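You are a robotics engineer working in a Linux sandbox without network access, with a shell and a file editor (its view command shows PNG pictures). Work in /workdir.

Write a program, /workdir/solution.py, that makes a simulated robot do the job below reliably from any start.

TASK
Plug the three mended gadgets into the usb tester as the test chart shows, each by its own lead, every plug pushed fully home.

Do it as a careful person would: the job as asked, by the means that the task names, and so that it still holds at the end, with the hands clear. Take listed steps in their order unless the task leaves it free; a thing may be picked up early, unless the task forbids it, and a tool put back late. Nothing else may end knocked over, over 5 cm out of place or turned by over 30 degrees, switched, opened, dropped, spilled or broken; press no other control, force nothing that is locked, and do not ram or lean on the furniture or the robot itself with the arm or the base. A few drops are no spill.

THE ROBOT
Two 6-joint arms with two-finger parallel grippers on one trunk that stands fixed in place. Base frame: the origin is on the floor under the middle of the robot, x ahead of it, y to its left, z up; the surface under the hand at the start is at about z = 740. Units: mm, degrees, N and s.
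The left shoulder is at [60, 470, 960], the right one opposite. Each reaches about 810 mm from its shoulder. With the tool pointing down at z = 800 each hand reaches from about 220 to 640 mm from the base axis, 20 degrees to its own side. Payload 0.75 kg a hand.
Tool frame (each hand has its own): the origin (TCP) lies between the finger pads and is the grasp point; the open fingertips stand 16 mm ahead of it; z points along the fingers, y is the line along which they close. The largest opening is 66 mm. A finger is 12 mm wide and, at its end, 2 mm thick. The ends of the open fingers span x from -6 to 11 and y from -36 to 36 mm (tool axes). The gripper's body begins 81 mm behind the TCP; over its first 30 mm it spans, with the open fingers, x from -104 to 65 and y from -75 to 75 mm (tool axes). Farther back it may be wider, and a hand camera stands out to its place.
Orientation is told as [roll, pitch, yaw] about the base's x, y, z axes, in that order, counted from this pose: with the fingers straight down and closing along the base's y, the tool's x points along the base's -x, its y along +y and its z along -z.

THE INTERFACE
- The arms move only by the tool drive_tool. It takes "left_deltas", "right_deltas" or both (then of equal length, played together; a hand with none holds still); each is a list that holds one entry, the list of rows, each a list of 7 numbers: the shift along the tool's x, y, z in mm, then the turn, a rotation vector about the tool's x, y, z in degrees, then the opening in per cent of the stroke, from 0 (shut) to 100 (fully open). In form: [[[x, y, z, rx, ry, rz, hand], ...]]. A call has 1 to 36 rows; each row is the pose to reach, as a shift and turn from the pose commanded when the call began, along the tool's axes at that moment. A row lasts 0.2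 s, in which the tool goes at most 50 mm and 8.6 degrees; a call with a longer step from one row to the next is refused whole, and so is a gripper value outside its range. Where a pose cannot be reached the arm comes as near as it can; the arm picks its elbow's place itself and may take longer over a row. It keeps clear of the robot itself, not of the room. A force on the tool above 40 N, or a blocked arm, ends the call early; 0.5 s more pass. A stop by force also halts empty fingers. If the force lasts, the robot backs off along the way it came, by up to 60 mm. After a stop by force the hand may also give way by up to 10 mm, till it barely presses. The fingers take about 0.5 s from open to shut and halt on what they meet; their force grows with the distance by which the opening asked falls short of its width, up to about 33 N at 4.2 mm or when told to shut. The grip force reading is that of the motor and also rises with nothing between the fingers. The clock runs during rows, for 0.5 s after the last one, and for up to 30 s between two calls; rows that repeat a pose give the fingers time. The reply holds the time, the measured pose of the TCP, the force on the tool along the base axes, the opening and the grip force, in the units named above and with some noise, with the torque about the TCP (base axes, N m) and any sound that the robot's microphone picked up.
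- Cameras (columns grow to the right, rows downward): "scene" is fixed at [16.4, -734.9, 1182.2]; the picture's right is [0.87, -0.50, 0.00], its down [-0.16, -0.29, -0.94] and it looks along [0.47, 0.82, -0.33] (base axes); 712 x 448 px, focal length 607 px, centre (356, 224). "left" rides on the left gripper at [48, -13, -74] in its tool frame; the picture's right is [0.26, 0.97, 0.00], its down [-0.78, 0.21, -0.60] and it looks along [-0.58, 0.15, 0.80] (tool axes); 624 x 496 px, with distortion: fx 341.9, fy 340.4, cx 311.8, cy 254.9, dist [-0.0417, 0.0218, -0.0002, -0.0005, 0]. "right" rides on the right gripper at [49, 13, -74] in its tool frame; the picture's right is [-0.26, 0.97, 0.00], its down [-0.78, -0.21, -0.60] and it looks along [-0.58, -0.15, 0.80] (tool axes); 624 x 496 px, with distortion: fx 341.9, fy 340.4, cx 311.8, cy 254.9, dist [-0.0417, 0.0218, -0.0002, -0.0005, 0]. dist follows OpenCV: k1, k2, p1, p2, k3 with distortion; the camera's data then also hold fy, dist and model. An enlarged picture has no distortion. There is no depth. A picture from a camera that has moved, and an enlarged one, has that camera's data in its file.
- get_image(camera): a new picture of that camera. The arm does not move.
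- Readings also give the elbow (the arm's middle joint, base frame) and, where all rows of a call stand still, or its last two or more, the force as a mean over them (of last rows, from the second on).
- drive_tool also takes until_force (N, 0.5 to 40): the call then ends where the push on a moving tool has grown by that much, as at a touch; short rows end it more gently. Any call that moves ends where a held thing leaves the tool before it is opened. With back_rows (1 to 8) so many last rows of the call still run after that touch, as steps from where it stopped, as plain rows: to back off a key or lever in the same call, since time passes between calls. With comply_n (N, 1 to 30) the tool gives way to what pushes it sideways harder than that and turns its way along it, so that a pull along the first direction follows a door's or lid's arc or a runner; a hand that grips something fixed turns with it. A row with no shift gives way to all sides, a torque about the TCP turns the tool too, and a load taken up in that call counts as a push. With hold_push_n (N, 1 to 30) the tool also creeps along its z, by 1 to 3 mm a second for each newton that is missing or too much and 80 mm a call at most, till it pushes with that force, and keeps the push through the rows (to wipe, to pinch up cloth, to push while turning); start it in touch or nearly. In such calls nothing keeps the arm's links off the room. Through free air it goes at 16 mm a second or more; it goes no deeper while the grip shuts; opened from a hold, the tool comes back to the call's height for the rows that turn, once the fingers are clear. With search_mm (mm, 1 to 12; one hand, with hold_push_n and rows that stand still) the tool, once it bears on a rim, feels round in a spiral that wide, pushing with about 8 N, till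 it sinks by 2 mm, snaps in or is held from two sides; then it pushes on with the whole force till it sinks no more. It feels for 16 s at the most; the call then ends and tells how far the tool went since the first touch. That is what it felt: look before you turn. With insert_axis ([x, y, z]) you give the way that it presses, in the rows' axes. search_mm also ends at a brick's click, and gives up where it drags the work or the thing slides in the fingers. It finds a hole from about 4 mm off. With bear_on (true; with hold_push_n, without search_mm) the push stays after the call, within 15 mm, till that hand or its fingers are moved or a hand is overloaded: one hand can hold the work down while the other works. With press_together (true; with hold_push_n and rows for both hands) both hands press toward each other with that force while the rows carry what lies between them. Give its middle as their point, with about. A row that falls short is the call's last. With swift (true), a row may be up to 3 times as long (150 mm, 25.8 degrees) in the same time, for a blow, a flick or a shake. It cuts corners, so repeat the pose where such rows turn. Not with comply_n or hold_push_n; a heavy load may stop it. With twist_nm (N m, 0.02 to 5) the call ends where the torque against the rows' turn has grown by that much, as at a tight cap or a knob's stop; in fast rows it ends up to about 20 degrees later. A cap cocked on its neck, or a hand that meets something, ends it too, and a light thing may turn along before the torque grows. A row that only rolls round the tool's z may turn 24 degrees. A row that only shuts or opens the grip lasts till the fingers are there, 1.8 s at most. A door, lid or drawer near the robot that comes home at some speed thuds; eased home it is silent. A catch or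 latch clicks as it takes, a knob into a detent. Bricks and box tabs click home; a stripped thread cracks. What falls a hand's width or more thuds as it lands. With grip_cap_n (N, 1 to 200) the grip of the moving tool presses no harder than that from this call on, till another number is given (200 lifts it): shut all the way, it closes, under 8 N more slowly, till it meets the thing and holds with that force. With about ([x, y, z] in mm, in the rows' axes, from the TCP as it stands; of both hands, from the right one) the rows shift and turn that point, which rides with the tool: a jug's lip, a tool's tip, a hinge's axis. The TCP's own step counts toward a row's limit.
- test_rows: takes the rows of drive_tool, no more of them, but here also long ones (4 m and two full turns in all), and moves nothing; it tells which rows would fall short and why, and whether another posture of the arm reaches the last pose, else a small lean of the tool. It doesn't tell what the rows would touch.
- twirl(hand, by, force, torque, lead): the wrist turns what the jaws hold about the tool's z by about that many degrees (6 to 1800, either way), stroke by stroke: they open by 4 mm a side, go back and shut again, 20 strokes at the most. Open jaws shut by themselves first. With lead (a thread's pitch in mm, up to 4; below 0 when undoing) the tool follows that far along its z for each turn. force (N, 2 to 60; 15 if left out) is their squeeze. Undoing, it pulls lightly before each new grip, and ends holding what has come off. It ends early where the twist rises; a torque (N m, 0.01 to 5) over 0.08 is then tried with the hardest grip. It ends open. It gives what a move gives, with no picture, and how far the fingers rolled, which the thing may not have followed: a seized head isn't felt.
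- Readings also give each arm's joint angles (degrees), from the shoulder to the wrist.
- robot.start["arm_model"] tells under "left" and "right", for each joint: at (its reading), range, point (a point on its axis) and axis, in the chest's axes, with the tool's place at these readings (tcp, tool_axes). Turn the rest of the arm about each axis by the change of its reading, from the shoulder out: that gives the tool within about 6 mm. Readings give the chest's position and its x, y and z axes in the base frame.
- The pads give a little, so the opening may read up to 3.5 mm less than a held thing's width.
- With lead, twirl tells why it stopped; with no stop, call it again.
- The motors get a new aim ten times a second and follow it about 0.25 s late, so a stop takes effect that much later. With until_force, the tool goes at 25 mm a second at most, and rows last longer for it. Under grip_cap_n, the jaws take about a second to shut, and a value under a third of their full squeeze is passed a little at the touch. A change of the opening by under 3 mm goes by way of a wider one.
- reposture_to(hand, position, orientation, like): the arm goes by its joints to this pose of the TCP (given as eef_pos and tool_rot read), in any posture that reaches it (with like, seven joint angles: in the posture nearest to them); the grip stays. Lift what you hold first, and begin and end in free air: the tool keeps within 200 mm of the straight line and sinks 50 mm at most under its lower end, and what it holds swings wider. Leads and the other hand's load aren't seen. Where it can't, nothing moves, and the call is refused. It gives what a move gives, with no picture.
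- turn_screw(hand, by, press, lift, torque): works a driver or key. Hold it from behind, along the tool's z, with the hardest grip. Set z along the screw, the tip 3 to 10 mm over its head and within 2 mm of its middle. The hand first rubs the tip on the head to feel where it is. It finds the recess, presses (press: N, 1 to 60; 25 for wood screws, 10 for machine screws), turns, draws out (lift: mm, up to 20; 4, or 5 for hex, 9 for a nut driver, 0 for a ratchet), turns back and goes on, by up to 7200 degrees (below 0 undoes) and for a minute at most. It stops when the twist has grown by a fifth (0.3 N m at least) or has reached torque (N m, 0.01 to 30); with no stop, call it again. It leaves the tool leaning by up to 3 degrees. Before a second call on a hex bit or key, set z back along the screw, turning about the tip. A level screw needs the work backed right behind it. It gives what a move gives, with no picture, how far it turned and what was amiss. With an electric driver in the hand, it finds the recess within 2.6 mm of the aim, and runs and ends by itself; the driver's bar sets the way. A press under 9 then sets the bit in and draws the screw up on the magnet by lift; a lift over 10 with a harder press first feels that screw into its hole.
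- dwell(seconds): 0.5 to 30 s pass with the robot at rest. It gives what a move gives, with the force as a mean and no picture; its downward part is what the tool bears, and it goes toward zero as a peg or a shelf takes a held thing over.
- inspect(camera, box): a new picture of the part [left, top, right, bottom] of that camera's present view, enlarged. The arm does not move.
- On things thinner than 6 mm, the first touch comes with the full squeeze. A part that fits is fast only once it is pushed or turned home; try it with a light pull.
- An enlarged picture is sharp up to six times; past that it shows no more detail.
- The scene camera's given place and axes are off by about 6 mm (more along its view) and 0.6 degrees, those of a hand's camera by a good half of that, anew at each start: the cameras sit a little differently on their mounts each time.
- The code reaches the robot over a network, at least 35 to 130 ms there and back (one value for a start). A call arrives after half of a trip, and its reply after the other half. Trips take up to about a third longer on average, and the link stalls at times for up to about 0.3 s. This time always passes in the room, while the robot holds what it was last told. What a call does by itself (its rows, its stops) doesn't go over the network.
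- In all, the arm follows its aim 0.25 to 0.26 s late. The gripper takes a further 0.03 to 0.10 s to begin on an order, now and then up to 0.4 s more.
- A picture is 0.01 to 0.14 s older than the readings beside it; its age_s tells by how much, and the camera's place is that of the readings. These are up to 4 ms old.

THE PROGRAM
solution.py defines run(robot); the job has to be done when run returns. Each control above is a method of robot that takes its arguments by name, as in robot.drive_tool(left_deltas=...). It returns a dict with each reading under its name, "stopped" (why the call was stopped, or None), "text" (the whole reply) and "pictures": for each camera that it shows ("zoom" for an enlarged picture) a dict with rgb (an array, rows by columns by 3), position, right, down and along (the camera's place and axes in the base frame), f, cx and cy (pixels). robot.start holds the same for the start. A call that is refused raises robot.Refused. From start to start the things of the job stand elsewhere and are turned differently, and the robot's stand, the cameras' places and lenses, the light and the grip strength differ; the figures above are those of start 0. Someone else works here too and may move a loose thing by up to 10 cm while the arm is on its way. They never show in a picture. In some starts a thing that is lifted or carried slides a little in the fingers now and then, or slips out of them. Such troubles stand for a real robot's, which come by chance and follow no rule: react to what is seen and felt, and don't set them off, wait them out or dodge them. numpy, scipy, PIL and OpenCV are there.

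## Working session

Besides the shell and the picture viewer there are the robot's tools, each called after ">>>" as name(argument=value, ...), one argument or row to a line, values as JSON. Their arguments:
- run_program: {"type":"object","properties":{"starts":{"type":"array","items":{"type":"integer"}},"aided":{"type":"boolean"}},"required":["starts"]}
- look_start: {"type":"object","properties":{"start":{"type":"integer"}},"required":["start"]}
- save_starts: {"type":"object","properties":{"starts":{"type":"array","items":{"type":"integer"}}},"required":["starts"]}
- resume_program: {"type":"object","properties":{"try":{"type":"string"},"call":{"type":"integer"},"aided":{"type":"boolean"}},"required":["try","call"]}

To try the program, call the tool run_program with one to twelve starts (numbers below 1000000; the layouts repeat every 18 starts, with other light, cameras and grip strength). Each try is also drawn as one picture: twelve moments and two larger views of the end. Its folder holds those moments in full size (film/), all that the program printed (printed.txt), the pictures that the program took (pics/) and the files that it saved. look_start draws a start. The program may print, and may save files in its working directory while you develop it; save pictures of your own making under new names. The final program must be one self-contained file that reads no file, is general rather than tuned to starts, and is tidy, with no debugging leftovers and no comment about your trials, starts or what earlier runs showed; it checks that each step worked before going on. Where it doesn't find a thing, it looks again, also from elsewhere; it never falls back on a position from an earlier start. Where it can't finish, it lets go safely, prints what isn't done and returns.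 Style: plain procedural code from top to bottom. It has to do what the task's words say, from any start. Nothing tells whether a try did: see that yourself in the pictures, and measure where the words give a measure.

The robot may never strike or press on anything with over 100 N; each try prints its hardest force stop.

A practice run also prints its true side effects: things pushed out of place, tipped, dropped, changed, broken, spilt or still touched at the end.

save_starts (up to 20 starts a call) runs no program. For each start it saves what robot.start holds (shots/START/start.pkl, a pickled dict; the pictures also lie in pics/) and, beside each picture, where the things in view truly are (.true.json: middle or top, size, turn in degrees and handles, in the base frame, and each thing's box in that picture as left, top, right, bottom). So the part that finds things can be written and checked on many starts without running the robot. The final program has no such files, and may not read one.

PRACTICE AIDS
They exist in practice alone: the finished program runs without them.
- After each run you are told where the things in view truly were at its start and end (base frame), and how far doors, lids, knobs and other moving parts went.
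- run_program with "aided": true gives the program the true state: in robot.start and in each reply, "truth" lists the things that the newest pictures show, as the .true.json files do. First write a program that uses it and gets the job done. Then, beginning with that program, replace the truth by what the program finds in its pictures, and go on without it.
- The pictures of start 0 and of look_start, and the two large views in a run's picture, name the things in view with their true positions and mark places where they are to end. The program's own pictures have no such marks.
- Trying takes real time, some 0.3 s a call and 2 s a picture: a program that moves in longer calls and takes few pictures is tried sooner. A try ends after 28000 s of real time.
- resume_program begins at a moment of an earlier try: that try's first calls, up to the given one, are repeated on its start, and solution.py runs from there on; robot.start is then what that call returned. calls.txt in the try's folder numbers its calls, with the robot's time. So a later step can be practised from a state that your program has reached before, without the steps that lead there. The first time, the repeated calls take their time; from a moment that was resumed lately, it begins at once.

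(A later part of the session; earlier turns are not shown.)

>>> run_program(
  starts=[173,174,175,176,177,178,179,180,181,182,183,184],
)

```text
start 173: the program ran to its end; ended at 412 s after 213 calls; force stops 0; side effects: none; picture: runs/038_start173/film.png
truly, at the start (base frame, mm): white lead middle [312.0, -32.0, 754.0]; white small plug middle [304.0, 163.0, 757.0], turned 2.0 degrees; white usb plug middle [319.0, -228.0, 757.0], turned -178.0 degrees; orange lead middle [362.0, -60.0, 754.0]; orange usb plug middle [355.0, 151.0, 757.0], turned 2.0 degrees; orange small plug middle [371.0, -270.0, 757.0], turned -178.0 degrees; black lead middle [411.0, -38.0, 754.0]; black usb plug middle [404.0, 158.0, 757.0], turned 2.0 degrees; black round plug middle [420.0, -235.0, 758.0], turned -178.0 degrees; wooden night light middle [528.0, 185.0, 806.0], turned -88.0 degrees; usb tester middle [540.0, 19.0, 787.0], turned -88.0 degrees; brown work board middle [447.0, -47.0, 752.0], turned -88.0 degrees; pocket bug zapper middle [546.0, -148.0, 804.0], turned -88.0 degrees; green football shirt middle [502.0, 367.0, 776.0]; white wash tub middle [500.0, 365.0, 775.0], turned -90.0 degrees; blue battery pack middle [551.0, -269.0, 778.0], turned -88.0 degrees
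truly, at the end (base frame, mm): white lead middle [381.0, 127.0, 769.0]; white small plug middle [480.0, 182.0, 786.0], turned -88.0 degrees; white usb plug middle [485.0, 68.0, 786.0], turned -88.0 degrees; orange lead middle [399.0, -152.0, 769.0]; orange usb plug middle [489.0, -36.0, 786.0], turned -87.0 degrees; orange small plug middle [497.0, -271.0, 786.0], turned -88.0 degrees; black lead middle [394.0, -72.0, 768.0]; black usb plug middle [487.0, 16.0, 786.0], turned -88.0 degrees; black round plug middle [494.0, -150.0, 786.0], turned -88.0 degrees; folded blue shirt middle [391.0, -475.0, 771.0], turned -89.0 degrees; folded blue shirt middle [390.0, -483.0, 750.0], turned -91.0 degrees; green football shirt middle [502.0, 367.0, 776.0]; white wash tub middle [500.0, 365.0, 775.0], turned -90.0 degrees; blue battery pack middle [553.0, -269.0, 778.0], turned -88.0 degrees; wooden night light middle [531.0, 184.0, 806.0], turned -88.0 degrees; pocket bug zapper middle [548.0, -147.0, 804.0], turned -88.0 degrees
All six plugs are home.

start 174: the program ran to its end; ended at 432 s after 217 calls; force stops 0; side effects: none; picture: runs/038_start174/film.png
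truly, at the start (base frame, mm): white lead middle [344.0, -26.0, 754.0]; white small plug middle [345.0, 169.0, 757.0], turned 0.0 degrees; white usb plug middle [343.0, -223.0, 757.0], turned 180.0 degrees; orange lead middle [393.0, -57.0, 754.0]; orange usb plug middle [395.0, 155.0, 757.0], turned 0.0 degrees; orange small plug middle [393.0, -267.0, 757.0], turned 180.0 degrees; black lead middle [443.0, -36.0, 754.0]; black usb plug middle [445.0, 160.0, 757.0], turned 0.0 degrees; black round plug middle [443.0, -233.0, 758.0], turned 180.0 degrees; wooden night light middle [570.0, 181.0, 806.0], turned -90.0 degrees; brown work board middle [479.0, -47.0, 752.0], turned -90.0 degrees; usb tester middle [574.0, 15.0, 787.0], turned -90.0 degrees; pocket bug zapper middle [574.0, -152.0, 804.0], turned -90.0 degrees; green football shirt middle [552.0, 367.0, 776.0]; blue battery pack middle [573.0, -273.0, 778.0], turned -90.0 degrees; white wash tub middle [550.0, 365.0, 775.0], turned -90.0 degrees
truly, at the end (base frame, mm): white lead middle [421.0, 129.0, 769.0]; white small plug middle [522.0, 180.0, 786.0], turned -90.0 degrees; white usb plug middle [522.0, 66.0, 786.0], turned -90.0 degrees; orange lead middle [426.0, -150.0, 767.0]; orange usb plug middle [522.0, -38.0, 786.0], turned -90.0 degrees; orange small plug middle [519.0, -272.0, 786.0], turned -90.0 degrees; black lead middle [427.0, -63.0, 768.0]; black usb plug middle [522.0, 14.0, 786.0], turned -90.0 degrees; black round plug middle [521.0, -151.0, 786.0], turned -90.0 degrees; folded blue shirt middle [441.0, -475.0, 771.0], turned -89.0 degrees; folded blue shirt middle [440.0, -483.0, 750.0], turned -91.0 degrees; green football shirt middle [552.0, 367.0, 776.0]; white wash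 tub middle [550.0, 365.0, 775.0], turned -90.0 degrees; blue battery pack middle [575.0, -273.0, 778.0], turned -90.0 degrees; wooden night light middle [573.0, 180.0, 806.0], turned -90.0 degrees; pocket bug zapper middle [576.0, -152.0, 804.0], turned -90.0 degrees
All six plugs are home.

start 175: the program ran to its end; ended at 455 s after 228 calls; force stops 0; side effects: none; picture: runs/038_start175/film.png
truly, at the start (base frame, mm): white lead middle [296.0, -26.0, 754.0]; white small plug middle [295.0, 169.0, 757.0], turned 0.0 degrees; white usb plug middle [297.0, -222.0, 757.0], turned -180.0 degrees; orange lead middle [346.0, -56.0, 754.0]; orange usb plug middle [345.0, 156.0, 757.0], turned 0.0 degrees; orange small plug middle [348.0, -266.0, 757.0], turned -180.0 degrees; black lead middle [396.0, -35.0, 754.0]; black usb plug middle [395.0, 161.0, 757.0], turned 0.0 degrees; black round plug middle [397.0, -232.0, 758.0], turned -180.0 degrees; blue battery pack middle [528.0, -271.0, 778.0], turned -90.0 degrees; pocket bug zapper middle [527.0, -150.0, 804.0], turned -90.0 degrees; folded blue shirt middle [391.0, -475.0, 771.0], turned -89.0 degrees; wooden night light middle [520.0, 183.0, 806.0], turned -90.0 degrees; usb tester middle [526.0, 17.0, 787.0], turned -90.0 degrees; brown work board middle [431.0, -45.0, 752.0], turned -90.0 degrees; red football shirt middle [668.0, -467.0, 776.0]
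truly, at the end (base frame, mm): white lead middle [371.0, 131.0, 767.0]; white small plug middle [472.0, 182.0, 786.0], turned -90.0 degrees; white usb plug middle [473.0, 68.0, 784.0], turned -89.0 degrees; orange lead middle [379.0, -151.0, 767.0]; orange usb plug middle [474.0, -35.0, 786.0], turned -89.0 degrees; orange small plug middle [474.0, -271.0, 786.0], turned -90.0 degrees; black lead middle [381.0, -59.0, 768.0]; black usb plug middle [474.0, 16.0, 786.0], turned -90.0 degrees; black round plug middle [475.0, -150.0, 786.0], turned -90.0 degrees; folded blue shirt middle [391.0, -475.0, 771.0], turned -89.0 degrees; folded blue shirt middle [390.0, -483.0, 750.0], turned -91.0 degrees; green football shirt middle [502.0, 367.0, 776.0]; white wash tub middle [500.0, 365.0, 775.0], turned -90.0 degrees; blue battery pack middle [530.0, -271.0, 778.0], turned -90.0 degrees; wooden night light middle [523.0, 183.0, 806.0], turned -90.0 degrees; pocket bug zapper middle [529.0, -150.0, 804.0], turned -90.0 degrees
All six plugs are home.

start 176: the program ran to its end; ended at 394 s after 208 calls; force stops 0; side effects: none; picture: runs/038_start176/film.png
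truly, at the start (base frame, mm): white lead middle [369.0, 62.0, 754.0]; white small plug middle [366.0, 257.0, 757.0], turned 1.0 degrees; white usb plug middle [371.0, -135.0, 757.0], turned -179.0 degrees; orange lead middle [419.0, 32.0, 754.0]; orange usb plug middle [416.0, 244.0, 757.0], turned 1.0 degrees; orange small plug middle [422.0, -178.0, 757.0], turned -179.0 degrees; black lead middle [468.0, 53.0, 754.0]; black usb plug middle [466.0, 249.0, 757.0], turned 1.0 degrees; black round plug middle [472.0, -144.0, 758.0], turned -179.0 degrees; pocket bug zapper middle [601.0, -60.0, 804.0], turned -89.0 degrees; brown work board middle [504.0, 43.0, 752.0], turned -89.0 degrees; blue battery pack middle [602.0, -181.0, 778.0], turned -89.0 degrees; folded blue shirt middle [441.0, -375.0, 771.0], turned -89.0 degrees; folded blue shirt middle [440.0, -383.0, 750.0], turned -91.0 degrees; usb tester middle [598.0, 107.0, 787.0], turned -89.0 degrees
truly, at the end (base frame, mm): white lead middle [442.0, 218.0, 769.0]; white small plug middle [542.0, 271.0, 786.0], turned -89.0 degrees; white usb plug middle [545.0, 157.0, 786.0], turned -89.0 degrees; orange lead middle [452.0, -63.0, 767.0]; orange usb plug middle [547.0, 53.0, 786.0], turned -89.0 degrees; orange small plug middle [548.0, -181.0, 785.0], turned -90.0 degrees; black lead middle [454.0, 29.0, 768.0]; black usb plug middle [546.0, 105.0, 786.0], turned -89.0 degrees; black round plug middle [548.0, -61.0, 786.0], turned -89.0 degrees; folded blue shirt middle [441.0, -375.0, 771.0], turned -89.0 degrees; folded blue shirt middle [440.0, -383.0, 750.0], turned -91.0 degrees; green football shirt middle [552.0, 467.0, 776.0]; white wash tub middle [550.0, 465.0, 775.0], turned -90.0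 degrees; wooden night light middle [593.0, 272.0, 806.0], turned -89.0 degrees; blue battery pack middle [604.0, -181.0, 778.0], turned -90.0 degrees
All six plugs are home.

start 177: the program ran to its end; ended at 530 s after 245 calls; force stops 0; side effects: none; picture: runs/038_start177/film.png
truly, at the start (base frame, mm): white lead middle [309.0, -25.0, 754.0]; white small plug middle [315.0, 170.0, 757.0], turned -2.0 degrees; white usb plug middle [303.0, -221.0, 757.0], turned 178.0 degrees; orange lead middle [357.0, -57.0, 754.0]; orange usb plug middle [364.0, 155.0, 757.0], turned -2.0 degrees; orange small plug middle [351.0, -267.0, 757.0], turned 178.0 degrees; black lead middle [407.0, -38.0, 754.0]; black usb plug middle [414.0, 158.0, 757.0], turned -2.0 degrees; black round plug middle [402.0, -235.0, 758.0], turned 178.0 degrees; pocket bug zapper middle [535.0, -157.0, 804.0], turned -92.0 degrees; wooden night light middle [540.0, 176.0, 806.0], turned -92.0 degrees; usb tester middle [540.0, 10.0, 787.0], turned -92.0 degrees; blue battery pack middle [531.0, -278.0, 778.0], turned -92.0 degrees; brown work board middle [443.0, -49.0, 752.0], turned -92.0 degrees; folded blue shirt middle [391.0, -475.0, 771.0], turned -89.0 degrees; green football shirt middle [502.0, 367.0, 776.0]
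truly, at the end (base frame, mm): white lead middle [389.0, 128.0, 768.0]; white small plug middle [492.0, 177.0, 786.0], turned -92.0 degrees; white usb plug middle [489.0, 62.0, 786.0], turned -92.0 degrees; orange lead middle [387.0, -153.0, 767.0]; orange usb plug middle [486.0, -41.0, 786.0], turned -92.0 degrees; orange small plug middle [478.0, -276.0, 786.0], turned -92.0 degrees; black lead middle [393.0, -60.0, 768.0]; black usb plug middle [488.0, 11.0, 786.0], turned -92.0 degrees; black round plug middle [483.0, -155.0, 786.0], turned -92.0 degrees; folded blue shirt middle [391.0, -475.0, 771.0], turned -89.0 degrees; folded blue shirt middle [390.0, -483.0, 750.0], turned -91.0 degrees; green football shirt middle [502.0, 367.0, 776.0]; white wash tub middle [500.0, 365.0, 775.0], turned -90.0 degrees; blue battery pack middle [533.0, -278.0, 778.0], turned -92.0 degrees; pocket bug zapper middle [537.0, -157.0, 804.0], turned -92.0 degrees; wooden night light middle [543.0, 175.0, 806.0], turned -92.0 degrees
All six plugs are home.

start 178: the program ran to its end; ended at 487 s after 238 calls; force stops 0; side effects: none; picture: runs/038_start178/film.png
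truly, at the start (base frame, mm): white lead middle [288.0, -133.0, 754.0]; white small plug middle [289.0, 62.0, 757.0], turned 0.0 degrees; white usb plug middle [288.0, -329.0, 757.0], turned 180.0 degrees; orange lead middle [338.0, -163.0, 754.0]; orange usb plug middle [339.0, 48.0, 757.0], turned 0.0 degrees; orange small plug middle [338.0, -373.0, 757.0], turned 180.0 degrees; black lead middle [388.0, -143.0, 754.0]; black usb plug middle [389.0, 53.0, 757.0], turned 0.0 degrees; black round plug middle [388.0, -340.0, 758.0], turned 180.0 degrees; pocket bug zapper middle [518.0, -259.0, 804.0], turned -90.0 degrees; wooden night light middle [514.0, 74.0, 806.0], turned -90.0 degrees; blue battery pack middle [518.0, -380.0, 778.0], turned -90.0 degrees; usb tester middle [519.0, -92.0, 787.0], turned -90.0 degrees; brown work board middle [423.0, -153.0, 752.0], turned -90.0 degrees; folded blue shirt middle [391.0, -575.0, 771.0], turned -89.0 degrees; green football shirt middle [502.0, 267.0, 776.0]
truly, at the end (base frame, mm): white lead middle [364.0, 25.0, 769.0]; white small plug middle [466.0, 74.0, 786.0], turned -90.0 degrees; white usb plug middle [467.0, -38.0, 786.0], turned -91.0 degrees; orange lead middle [370.0, -257.0, 767.0]; orange usb plug middle [466.0, -142.0, 786.0], turned -90.0 degrees; orange small plug middle [464.0, -379.0, 786.0], turned -90.0 degrees; black lead middle [371.0, -172.0, 768.0]; black usb plug middle [466.0, -90.0, 786.0], turned -91.0 degrees; black round plug middle [466.0, -258.0, 786.0], turned -90.0 degrees; blue battery pack middle [520.0, -379.0, 778.0], turned -90.0 degrees; folded blue shirt middle [391.0, -575.0, 771.0], turned -89.0 degrees; pocket bug zapper middle [520.0, -258.0, 804.0], turned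 -90.0 degrees; green football shirt middle [502.0, 267.0, 776.0]; folded blue shirt middle [390.0, -583.0, 750.0], turned -91.0 degrees; white wash tub middle [500.0, 265.0, 775.0], turned -90.0 degrees; brown work board middle [425.0, -153.0, 752.0], turned -90.0 degrees
All six plugs are home.

start 179: the program ran to its end; ended at 417 s after 215 calls; force stops 0; side effects: none; picture: runs/038_start179/film.png
truly, at the start (base frame, mm): white lead middle [307.0, -26.0, 754.0]; white small plug middle [304.0, 169.0, 757.0], turned 1.0 degrees; white usb plug middle [310.0, -223.0, 757.0], turned -179.0 degrees; orange lead middle [357.0, -56.0, 754.0]; orange usb plug middle [355.0, 156.0, 757.0], turned 1.0 degrees; orange small plug middle [360.0, -266.0, 757.0], turned -179.0 degrees; black lead middle [406.0, -35.0, 754.0]; black usb plug middle [405.0, 162.0, 757.0], turned 1.0 degrees; black round plug middle [410.0, -231.0, 758.0], turned -179.0 degrees; pocket bug zapper middle [539.0, -148.0, 804.0], turned -89.0 degrees; blue battery pack middle [540.0, -269.0, 778.0], turned -89.0 degrees; brown work board middle [442.0, -44.0, 752.0], turned -89.0 degrees; usb tester middle [536.0, 19.0, 787.0], turned -89.0 degrees; folded blue shirt middle [391.0, -475.0, 771.0], turned -89.0 degrees; wooden night light middle [529.0, 185.0, 806.0], turned -89.0 degrees; folded blue shirt middle [390.0, -483.0, 750.0], turned -91.0 degrees
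truly, at the end (base frame, mm): white lead middle [380.0, 130.0, 769.0]; white small plug middle [481.0, 183.0, 786.0], turned -89.0 degrees; white usb plug middle [483.0, 69.0, 786.0], turned -89.0 degrees; orange lead middle [391.0, -151.0, 767.0]; orange usb plug middle [485.0, -34.0, 786.0], turned -88.0 degrees; orange small plug middle [487.0, -269.0, 786.0], turned -89.0 degrees; black lead middle [392.0, -58.0, 768.0]; black usb plug middle [484.0, 17.0, 786.0], turned -89.0 degrees; black round plug middle [486.0, -148.0, 786.0], turned -89.0 degrees; folded blue shirt middle [391.0, -475.0, 771.0], turned -89.0 degrees; folded blue shirt middle [390.0, -483.0, 750.0], turned -91.0 degrees; green football shirt middle [502.0, 367.0, 776.0]; white wash tub middle [500.0, 365.0, 775.0], turned -90.0 degrees; blue battery pack middle [543.0, -269.0, 778.0], turned -89.0 degrees; wooden night light middle [531.0, 184.0, 806.0], turned -89.0 degrees; pocket bug zapper middle [541.0, -148.0, 804.0], turned -89.0 degrees
All six plugs are home.

start 180: the program ran to its end; ended at 537 s after 256 calls; force stops 0; side effects: none; picture: runs/038_start180/film.png
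truly, at the start (base frame, mm): white lead middle [356.0, -33.0, 754.0]; white small plug middle [353.0, 162.0, 757.0], turned 1.0 degrees; white usb plug middle [358.0, -230.0, 757.0], turned -179.0 degrees; orange lead middle [405.0, -63.0, 754.0]; orange usb plug middle [403.0, 149.0, 757.0], turned 1.0 degrees; orange small plug middle [409.0, -273.0, 757.0], turned -179.0 degrees; black lead middle [455.0, -41.0, 754.0]; black usb plug middle [453.0, 155.0, 757.0], turned 1.0 degrees; black round plug middle [459.0, -238.0, 758.0], turned -179.0 degrees; brown work board middle [491.0, -51.0, 752.0], turned -89.0 degrees; usb tester middle [585.0, 12.0, 787.0], turned -89.0 degrees; wooden night light middle [578.0, 178.0, 806.0], turned -89.0 degrees; pocket bug zapper middle [587.0, -155.0, 804.0], turned -89.0 degrees
truly, at the end (base frame, mm): white lead middle [429.0, 125.0, 769.0]; white small plug middle [529.0, 177.0, 786.0], turned -89.0 degrees; white usb plug middle [532.0, 64.0, 786.0], turned -89.0 degrees; orange lead middle [440.0, -156.0, 767.0]; orange usb plug middle [533.0, -39.0, 786.0], turned -89.0 degrees; orange small plug middle [535.0, -276.0, 786.0], turned -89.0 degrees; black lead middle [440.0, -74.0, 767.0]; black usb plug middle [533.0, 13.0, 786.0], turned -89.0 degrees; black round plug middle [535.0, -155.0, 786.0], turned -89.0 degrees; folded blue shirt middle [441.0, -475.0, 771.0], turned -89.0 degrees; folded blue shirt middle [440.0, -483.0, 750.0], turned -91.0 degrees; green football shirt middle [552.0, 367.0, 776.0]; white wash tub middle [550.0, 365.0, 775.0], turned -90.0 degrees; blue battery pack middle [591.0, -275.0, 778.0], turned -89.0 degrees; wooden night light middle [580.0, 178.0, 806.0], turned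 -89.0 degrees; pocket bug zapper middle [589.0, -154.0, 804.0], turned -89.0 degrees
black lead to port B: another lead lies against the black usb plug
All six plugs are home.

start 181: the program ran to its end; ended at 433 s after 235 calls; force stops 0; side effects: none; picture: runs/038_start181/film.png
truly, at the start (base frame, mm): white lead middle [317.0, 24.0, 754.0]; white small plug middle [319.0, 219.0, 757.0], turned -1.0 degrees; white usb plug middle [315.0, -173.0, 757.0], turned 179.0 degrees; orange lead middle [366.0, -7.0, 754.0]; orange usb plug middle [368.0, 205.0, 757.0], turned -1.0 degrees; orange small plug middle [364.0, -217.0, 757.0], turned 179.0 degrees; black lead middle [416.0, 13.0, 754.0]; black usb plug middle [419.0, 209.0, 757.0], turned -1.0 degrees; black round plug middle [415.0, -184.0, 758.0], turned 179.0 degrees; brown work board middle [451.0, 2.0, 752.0], turned -91.0 degrees; usb tester middle [547.0, 63.0, 787.0], turned -91.0 degrees; wooden night light middle [544.0, 229.0, 806.0], turned -91.0 degrees; pocket bug zapper middle [545.0, -104.0, 804.0], turned -91.0 degrees; blue battery pack middle [544.0, -225.0, 778.0], turned -91.0 degrees; folded blue shirt middle [391.0, -425.0, 771.0], turned -89.0 degrees; green football shirt middle [502.0, 417.0, 776.0]
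truly, at the end (base frame, mm): white lead middle [394.0, 179.0, 769.0]; white small plug middle [495.0, 229.0, 786.0], turned -91.0 degrees; white usb plug middle [495.0, 114.0, 786.0], turned -90.0 degrees; orange lead middle [398.0, -100.0, 768.0]; orange usb plug middle [494.0, 10.0, 786.0], turned -90.0 degrees; orange small plug middle [490.0, -224.0, 786.0], turned -91.0 degrees; black lead middle [399.0, -19.0, 768.0]; black usb plug middle [495.0, 63.0, 786.0], turned -90.0 degrees; black round plug middle [493.0, -103.0, 786.0], turned -91.0 degrees; folded blue shirt middle [391.0, -425.0, 771.0], turned -89.0 degrees; folded blue shirt middle [390.0, -433.0, 750.0], turned -91.0 degrees; green football shirt middle [502.0, 417.0, 776.0]; white wash tub middle [500.0, 415.0, 775.0], turned -90.0 degrees; wooden night light middle [546.0, 229.0, 806.0], turned -91.0 degrees; blue battery pack middle [546.0, -225.0, 778.0], turned -91.0 degrees; pocket bug zapper middle [547.0, -104.0, 804.0], turned -91.0 degrees
All six plugs are home.

start 182: the program ran to its end; ended at 468 s after 229 calls; force stops 0; side effects: none; picture: runs/038_start182/film.png
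truly, at the start (base frame, mm): white lead middle [274.0, -38.0, 754.0]; white small plug middle [273.0, 158.0, 757.0], turned 0.0 degrees; white usb plug middle [276.0, -234.0, 757.0], turned -180.0 degrees; orange lead middle [324.0, -67.0, 754.0]; orange usb plug middle [323.0, 144.0, 757.0], turned 0.0 degrees; orange small plug middle [326.0, -277.0, 757.0], turned -180.0 degrees; black lead middle [374.0, -47.0, 754.0]; black usb plug middle [373.0, 150.0, 757.0], turned 0.0 degrees; black round plug middle [376.0, -244.0, 758.0], turned -180.0 degrees; usb tester middle [504.0, 6.0, 787.0], turned -90.0 degrees; wooden night light middle [498.0, 172.0, 806.0], turned -90.0 degrees; blue battery pack middle [506.0, -282.0, 778.0], turned -90.0 degrees; pocket bug zapper middle [505.0, -161.0, 804.0], turned -90.0 degrees; brown work board middle [410.0, -57.0, 752.0], turned -90.0 degrees; folded blue shirt middle [341.0, -475.0, 771.0], turned -89.0 degrees; folded blue shirt middle [340.0, -483.0, 750.0], turned -91.0 degrees
truly, at the end (base frame, mm): white lead middle [349.0, 118.0, 769.0]; white small plug middle [449.0, 171.0, 786.0], turned -90.0 degrees; white usb plug middle [451.0, 56.0, 786.0], turned -89.0 degrees; orange lead middle [357.0, -162.0, 767.0]; orange usb plug middle [452.0, -47.0, 786.0], turned -89.0 degrees; orange small plug middle [453.0, -282.0, 786.0], turned -90.0 degrees; black lead middle [359.0, -70.0, 768.0]; black usb plug middle [452.0, 5.0, 786.0], turned -90.0 degrees; black round plug middle [453.0, -161.0, 786.0], turned -90.0 degrees; folded blue shirt middle [341.0, -475.0, 771.0], turned -89.0 degrees; green football shirt middle [452.0, 367.0, 776.0]; folded blue shirt middle [340.0, -483.0, 750.0], turned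 -91.0 degrees; white wash tub middle [450.0, 365.0, 775.0], turned -90.0 degrees; blue battery pack middle [509.0, -282.0, 778.0], turned -90.0 degrees; wooden night light middle [500.0, 172.0, 806.0], turned -89.0 degrees; pocket bug zapper middle [508.0, -160.0, 804.0], turned -90.0 degrees
All six plugs are home.

start 183: the program ran to its end; ended at 449 s after 233 calls; force stops 0; side effects: none; picture: runs/038_start183/film.png
truly, at the start (base frame, mm): white lead middle [314.0, -30.0, 754.0]; white small plug middle [317.0, 165.0, 757.0], turned -1.0 degrees; white usb plug middle [311.0, -227.0, 757.0], turned 179.0 degrees; orange lead middle [363.0, -61.0, 754.0]; orange usb plug middle [366.0, 150.0, 757.0], turned -1.0 degrees; orange small plug middle [361.0, -271.0, 757.0], turned 179.0 degrees; black lead middle [413.0, -42.0, 754.0]; black usb plug middle [416.0, 155.0, 757.0], turned -1.0 degrees; black round plug middle [411.0, -239.0, 758.0], turned 179.0 degrees; pocket bug zapper middle [542.0, -159.0, 804.0], turned -91.0 degrees; blue battery pack middle [541.0, -280.0, 778.0], turned -91.0 degrees; brown work board middle [449.0, -52.0, 752.0], turned -91.0 degrees; wooden night light middle [542.0, 174.0, 806.0], turned -91.0 degrees; folded blue shirt middle [391.0, -475.0, 771.0], turned -89.0 degrees; usb tester middle [544.0, 8.0, 787.0], turned -91.0 degrees; folded blue shirt middle [390.0, -483.0, 750.0], turned -91.0 degrees
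truly, at the end (base frame, mm): white lead middle [391.0, 124.0, 769.0]; white small plug middle [493.0, 174.0, 786.0], turned -91.0 degrees; white usb plug middle [493.0, 60.0, 786.0], turned -90.0 degrees; orange lead middle [395.0, -154.0, 768.0]; orange usb plug middle [491.0, -44.0, 786.0], turned -90.0 degrees; orange small plug middle [487.0, -279.0, 786.0], turned -91.0 degrees; black lead middle [395.0, -73.0, 768.0]; black usb plug middle [492.0, 8.0, 786.0], turned -91.0 degrees; black round plug middle [489.0, -157.0, 786.0], turned -91.0 degrees; folded blue shirt middle [391.0, -475.0, 771.0], turned -89.0 degrees; folded blue shirt middle [390.0, -483.0, 750.0], turned -91.0 degrees; green football shirt middle [502.0, 367.0, 776.0]; white wash tub middle [500.0, 365.0, 775.0], turned -90.0 degrees; blue battery pack middle [543.0, -280.0, 778.0], turned -91.0 degrees; wooden night light middle [544.0, 174.0, 806.0], turned -91.0 degrees; pocket bug zapper middle [544.0, -159.0, 804.0], turned -92.0 degrees
orange lead to port C: the right arm was stopped in row 10 (right hand): the held thing left the tool; the commanded pose is now the measured one
All six plugs are home.

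start 184: the program ran to its end; ended at 405 s after 213 calls; force stops 0; side effects: none; picture: runs/038_start184/film.png
truly, at the start (base frame, mm): white lead middle [289.0, -133.0, 754.0]; white small plug middle [293.0, 63.0, 757.0], turned -1.0 degrees; white usb plug middle [285.0, -329.0, 757.0], turned 179.0 degrees; orange lead middle [338.0, -164.0, 754.0]; orange usb plug middle [343.0, 48.0, 757.0], turned -1.0 degrees; orange small plug middle [335.0, -374.0, 757.0], turned 179.0 degrees; black lead middle [388.0, -144.0, 754.0]; black usb plug middle [393.0, 52.0, 757.0], turned -1.0 degrees; black round plug middle [385.0, -341.0, 758.0], turned 179.0 degrees; wooden night light middle [518.0, 71.0, 806.0], turned -91.0 degrees; usb tester middle [520.0, -95.0, 787.0], turned -91.0 degrees; brown work board middle [424.0, -155.0, 752.0], turned -91.0 degrees; folded blue shirt middle [391.0, -575.0, 771.0], turned -89.0 degrees; green football shirt middle [502.0, 267.0, 776.0]; blue battery pack middle [514.0, -383.0, 778.0], turned -91.0 degrees; white wash tub middle [500.0, 265.0, 775.0], turned -90.0 degrees
truly, at the end (base frame, mm): white lead middle [368.0, 24.0, 769.0]; white small plug middle [470.0, 71.0, 786.0], turned -91.0 degrees; white usb plug middle [469.0, -40.0, 786.0], turned -91.0 degrees; orange lead middle [369.0, -258.0, 767.0]; orange usb plug middle [466.0, -145.0, 786.0], turned -91.0 degrees; orange small plug middle [461.0, -381.0, 786.0], turned -91.0 degrees; black lead middle [371.0, -173.0, 768.0]; black usb plug middle [467.0, -93.0, 786.0], turned -92.0 degrees; black round plug middle [464.0, -261.0, 786.0], turned -91.0 degrees; blue battery pack middle [516.0, -383.0, 778.0], turned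 -91.0 degrees; folded blue shirt middle [391.0, -575.0, 771.0], turned -89.0 degrees; pocket bug zapper middle [519.0, -262.0, 804.0], turned -91.0 degrees; green football shirt middle [502.0, 267.0, 776.0]; folded blue shirt middle [390.0, -583.0, 750.0], turned -91.0 degrees; white wash tub middle [500.0, 265.0, 775.0], turned -90.0 degrees; brown work board middle [425.0, -155.0, 752.0], turned -91.0 degrees
All six plugs are home.
```

```bash
cd /workdir; ls runs/038_start175 runs/038_start175/film; ls runs/038_start175/pics | grep png | tail -24 | tr '\n' ' '; tail -62 runs/038_start175/calls.txt | cut -c1-200; cat dev/mont.py
```

```text
runs/038_start175:
calls.txt
film
film.png
pics
printed.txt
solution.py

runs/038_start175/film:
00_0s.png
01_24s.png
02_49s.png
03_71s.png
04_98s.png
05_127s.png
06_151s.png
07_192s.png
08_241s.png
09_305s.png
10_377s.png
11_455s.png
190_left.png 192_left.png 193_zoom.png 195_left.png 197_left.png 211_right.png 213_right.png 217_left.png 224_left.png 225_zoom.png 227_left.png 230_left.png 231_zoom.png 233_left.png 235_left.png 237_left.png 255_left.png 257_left.png 259_left.png 260_zoom.png 263_right.png 266_right.png 267_zoom.png 269_right.png 167 326.5 s drive_tool
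168 327.9 s drive_tool
169 329.3 s drive_tool
170 330.9 s drive_tool
171 332.7 s drive_tool
172 335.7 s drive_tool
173 337.9 s drive_tool
174 338.0 s get_image
175 340.1 s drive_tool
176 340.2 s get_image
177 343.4 s drive_tool
178 348.0 s drive_tool
179 349.9 s drive_tool
180 349.9 s get_image
181 352.8 s drive_tool
182 356.6 s drive_tool
183 360.5 s drive_tool
184 364.9 s drive_tool
185 366.5 s drive_tool
186 366.6 s get_image
187 367.0 s inspect
188 373.1 s drive_tool
189 373.2 s get_image
190 377.1 s drive_tool
191 377.2 s get_image
192 377.6 s inspect
193 382.7 s drive_tool
194 382.9 s get_image
195 388.2 s drive_tool
196 388.4 s get_image
197 396.5 s drive_tool
198 396.6 s get_image
199 401.5 s drive_tool
200 402.9 s drive_tool
201 404.3 s drive_tool
202 405.7 s drive_tool
203 407.1 s drive_tool
204 408.5 s drive_tool
205 410.0 s drive_tool
206 411.4 s drive_tool
207 412.8 s drive_tool
208 414.0 s drive_tool
209 415.4 s drive_tool
210 417.0 s drive_tool
211 418.8 s drive_tool
212 420.6 s drive_tool
213 423.2 s drive_tool
214 423.3 s get_image
215 426.3 s drive_tool
216 426.4 s get_image
217 431.3 s drive_tool
218 431.4 s get_image
219 434.9 s inspect
220 439.0 s drive_tool
221 442.8 s drive_tool
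222 442.9 s get_image
223 448.5 s drive_tool
224 448.6 s get_image
225 449.2 s inspect
226 452.0 s drive_tool
227 452.1 s get_image
228 455.3 s drive_tool
import sys,cv2,numpy as np
# mont.py out cols [scale] files...  (hand pictures turned upright)
def mont(ims,cols,labels=None):
    H=max(i.shape[0] for i in ims); W=max(i.shape[1] for i in ims)
    rows=(len(ims)+cols-1)//cols
    out=np.zeros((rows*H,cols*W,3),np.uint8)
    for k,i in enumerate(ims):
        i=np.ascontiguousarray(i)
        if labels: cv2.putText(i,labels[k],(4,16),0,0.5,(0,255,0),1,cv2.LINE_AA)
        out[k//cols*H:k//cols*H+i.shape[0],k%cols*W:k%cols*W+i.shape[1]]=i
    return out
if __name__=='__main__':
    out,cols,sc=sys.argv[1],int(sys.argv[2]),float(sys.argv[3]); fs=sys.argv[4:]
    ims=[]
    for f in fs:
        i=cv2.imread(f)
        if 'scene' not in f and 'film' not in f: i=i[::-1,::-1]
        ims.append(cv2.resize(i,None,fx=sc,fy=sc,interpolation=cv2.INTER_AREA))
    cv2.imwrite(out,mont(ims,cols,[f.split('/')[-1][:-4] for f in fs]))
```

View /workdir/runs/038_start175/film.png

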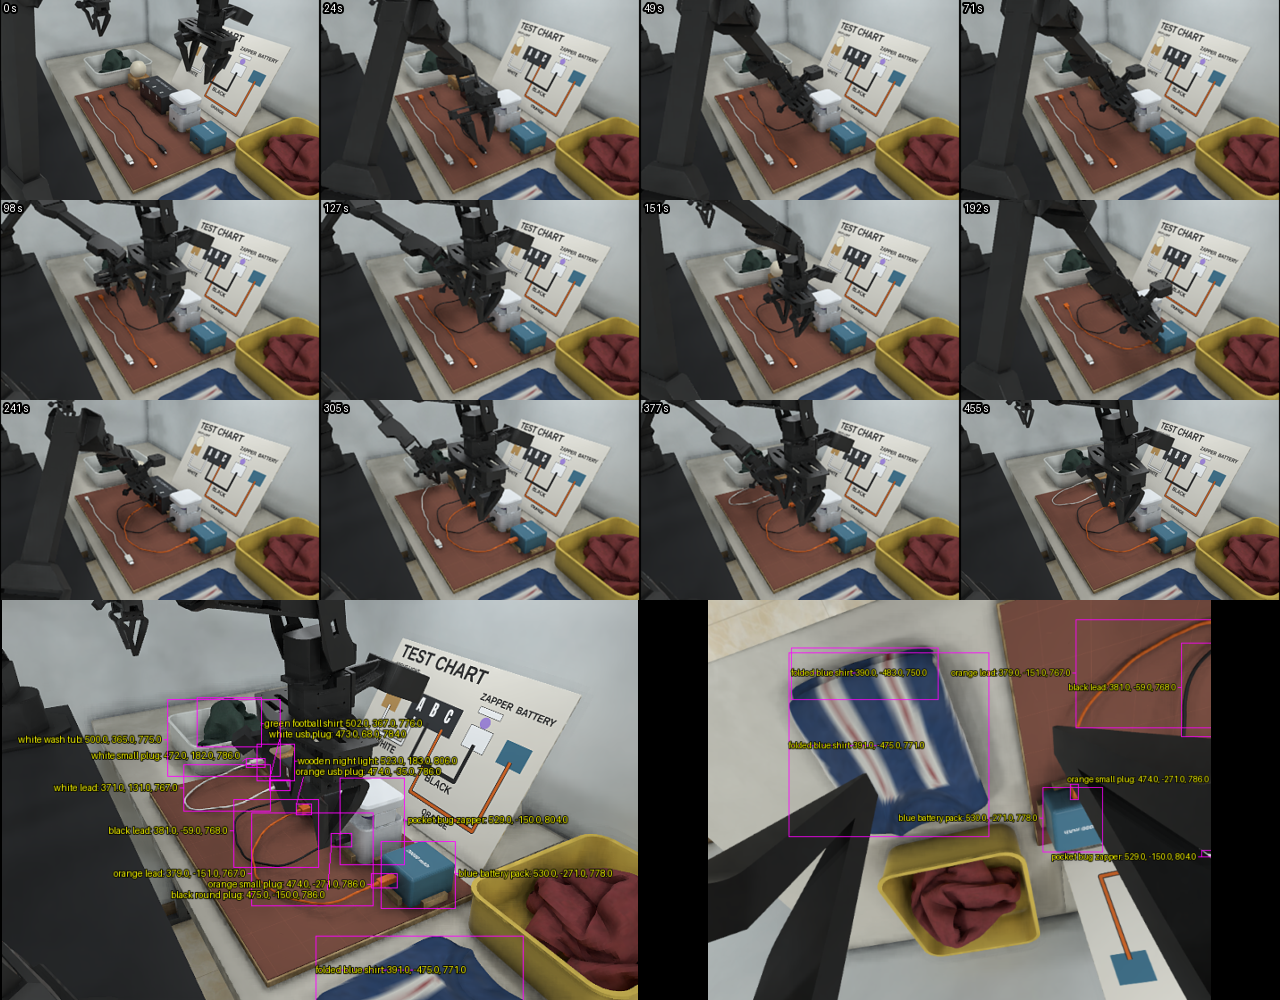

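```bash
cd /workdir; P=runs/038_start175/pics; python3 dev/mont.py v/m175.png 3 1.0 $P/231_zoom.png $P/233_left.png $P/237_left.png $P/255_left.png $P/257_left.png $P/259_left.png; python3 - <<'E'
import cv2,numpy as np
ims=[cv2.imread(f'/workdir/runs/038_start175/pics/{n}_left.png')[::-1,::-1] for n in (255,257,259)]
print([i.shape for i in ims])
E
```

```text
[(496, 624, 3), (496, 624, 3), (496, 624, 3)]
```

View /workdir/v/m175.png

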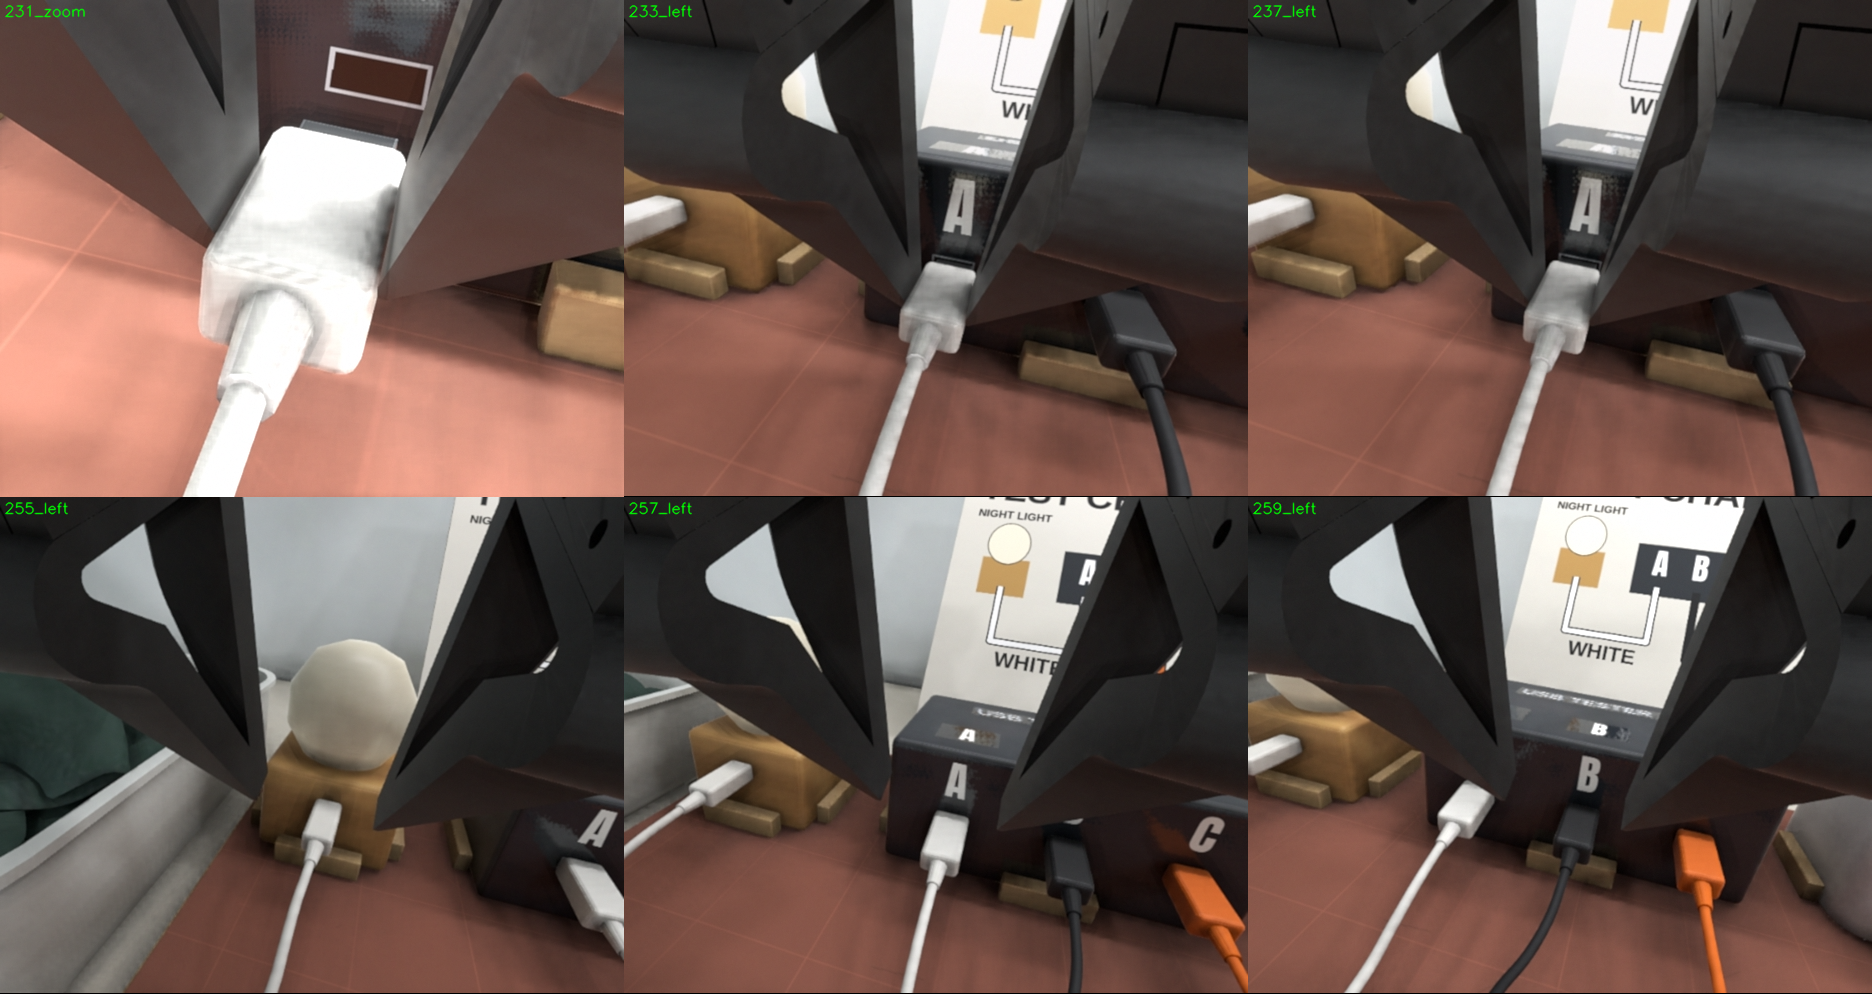

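```bash
cd /workdir/dev; cat dbg.py; echo ----; cat v5.py | head -40; echo ---; cat ../runs/038_start175/pics/257_left.json; ls ../runs/037_start169/pics | head -5; ls -d ../runs/*/pics | tail -40 | tr '\n' ' '
```

```text
import sys,pickle,json,time,glob; sys.path.insert(0,'/workdir/dev')
import core; from core import *
from mont import mont
np.set_printoptions(suppress=True,linewidth=200,precision=2)
def show(v,fits,sc=1,im=None,gamma=.75):
    if im is None: im=cv2.resize((255*(np.clip(v['rgb'],0,255)/255)**gamma).astype(np.uint8)[...,::-1],None,fx=sc,fy=sc,interpolation=cv2.INTER_CUBIC)
    for res in (fits if isinstance(fits,list) else [fits]):
        if 'points' in res:
            for u,h in zip(project(v,apply(res['pose'],res['points'])),res['hits']):
                cv2.circle(im,tuple(np.rint(((u+.5)*sc-.5)*16).astype(int)),14,(0,255,0) if h>.3 else (0,0,255),-1,cv2.LINE_AA,4)
    return im
def truth_board(T):
    b=[t for t in T if t['name']=='brown work board'][0]
    return shift(*b['centre'][:2],752)@turn(yaw=b['yaw']+90)
from PIL import Image
def load(run):
    run='/workdir/runs/'+run if not run.startswith('/') else run
    D=pickle.load(open(run+'/log.pkl','rb'))
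    files=sorted((f for f in glob.glob(run+'/pics/*.png') if not f.split('/')[-1].startswith('000')),key=lambda f:int(f.split('/')[-1].split('_')[0]))
    k=0
    for name,kw,r,st in D['log']:
        for cam,p in r['pictures'].items():
            assert files[k].endswith(cam+'.png'),(files[k],cam); p['file']=files[k]; k+=1
    return D['start'],D['log']
def view_of(p):
    return make_view(dict(p,rgb=np.array(Image.open(p['file']).convert('RGB'))))
def restore(st):
    import copy
    ARMS.clear(); ARMS.update(copy.deepcopy(st['arms'])); WORLD.clear(); WORLD.update(copy.deepcopy(st['world']))
def plot(series,size=(420,300),title=''):
    im=np.full((size[1],size[0],3),255,np.uint8); A=np.vstack(series); lo,hi=A.min(0),A.max(0); hi=hi+1e-6
    px=lambda P: np.rint(np.c_[30+(P[:,0]-lo[0])/(hi[0]-lo[0])*(size[0]-40),size[1]-20-(P[:,1]-lo[1])/(hi[1]-lo[1])*(size[1]-35)]).astype(int)
    z=px(np.zeros((1,2)))[0]; cv2.line(im,(0,z[1]),(size[0],z[1]),(200,)*3); cv2.line(im,(z[0],0),(z[0],size[1]),(200,)*3)
    for k,S in enumerate(series):
        c=[(255,0,0),(0,140,0),(0,0,255),(0,150,200),(200,0,200),(0,0,0)][k%6]; P=px(np.array(S)); cv2.polylines(im,[P.astype(np.int32)],False,c,1,cv2.LINE_AA)
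        for p in P: cv2.circle(im,tuple(map(int,p)),2,c,-1)
    cv2.putText(im,f'{title} x {lo[0]:.2f}..{hi[0]:.2f} y {lo[1]:.2f}..{hi[1]:.2f}',(5,12),0,.42,(0,0,0)); return im
def grid(ims,cols): return np.vstack([np.hstack(ims[i:i+cols]) for i in range(0,len(ims),cols)])
----
from dbg import *
def view_at(log,n):
    name,kw,r,s=log[n-1]; hand=kw['camera']; restore(log[n][3])
    v=view_of(r['pictures'][hand]); v['free']=finger_mask(v,ARMS[hand]['mount'],ARMS[hand]['gap'],6); v['board']=inv(where(hand)@ARMS[hand]['mount'])
    return v,hand
if __name__=='__main__':
  ims=[]
  for a in sys.argv[2:]:
    run,n=a.split(':'); st,log=load(run); v,hand=view_at(log,int(n)); c=sys.argv[1]
    im=show(v,[]); cm=cv2.cvtColor((colour_map(v,c)*255).astype(np.uint8),cv2.COLOR_GRAY2BGR)
    for s,k,P in plugs_in_view(v,c,['usb','round' if c=='black' else 'small']):
        print(a,k,round(s,2),P[:2,3],round(heading(P)))
        for u in visible_outlines(v,plug_model(k,0),v['board']@P,3)[1]: cv2.circle(cm,tuple(np.rint(u).astype(int)),0,(0,255,0) if s>.62 else (0,0,255))
    ims+=[im[::-1,::-1],cm[::-1,::-1]]
  cv2.imwrite('v/a.png',mont(ims,2))
---
{"position": [349.1, 54.0, 890.0], "right": [-0.2399, 0.9578, -0.1582], "down": [0.4065, 0.2471, 0.8796], "along": [0.8816, 0.1468, -0.4486], "f": 341.9, "cx": 311.8, "cy": 254.9, "fy": 340.4, "dist": [-0.0417, 0.0218, -0.0002, -0.0005, 0], "model": "radial", "age_s": 0.044}000_left.json
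000_left.png
000_right.json
000_right.png
000_scene.json
../runs/037_start169/pics ../runs/037_start170/pics ../runs/037_start171/pics ../runs/037_start172/pics ../runs/038_start173/pics ../runs/038_start174/pics ../runs/038_start175/pics ../runs/038_start176/pics ../runs/038_start177/pics ../runs/038_start178/pics ../runs/038_start179/pics ../runs/038_start180/pics ../runs/038_start181/pics ../runs/038_start182/pics ../runs/038_start183/pics ../runs/038_start184/pics 
```

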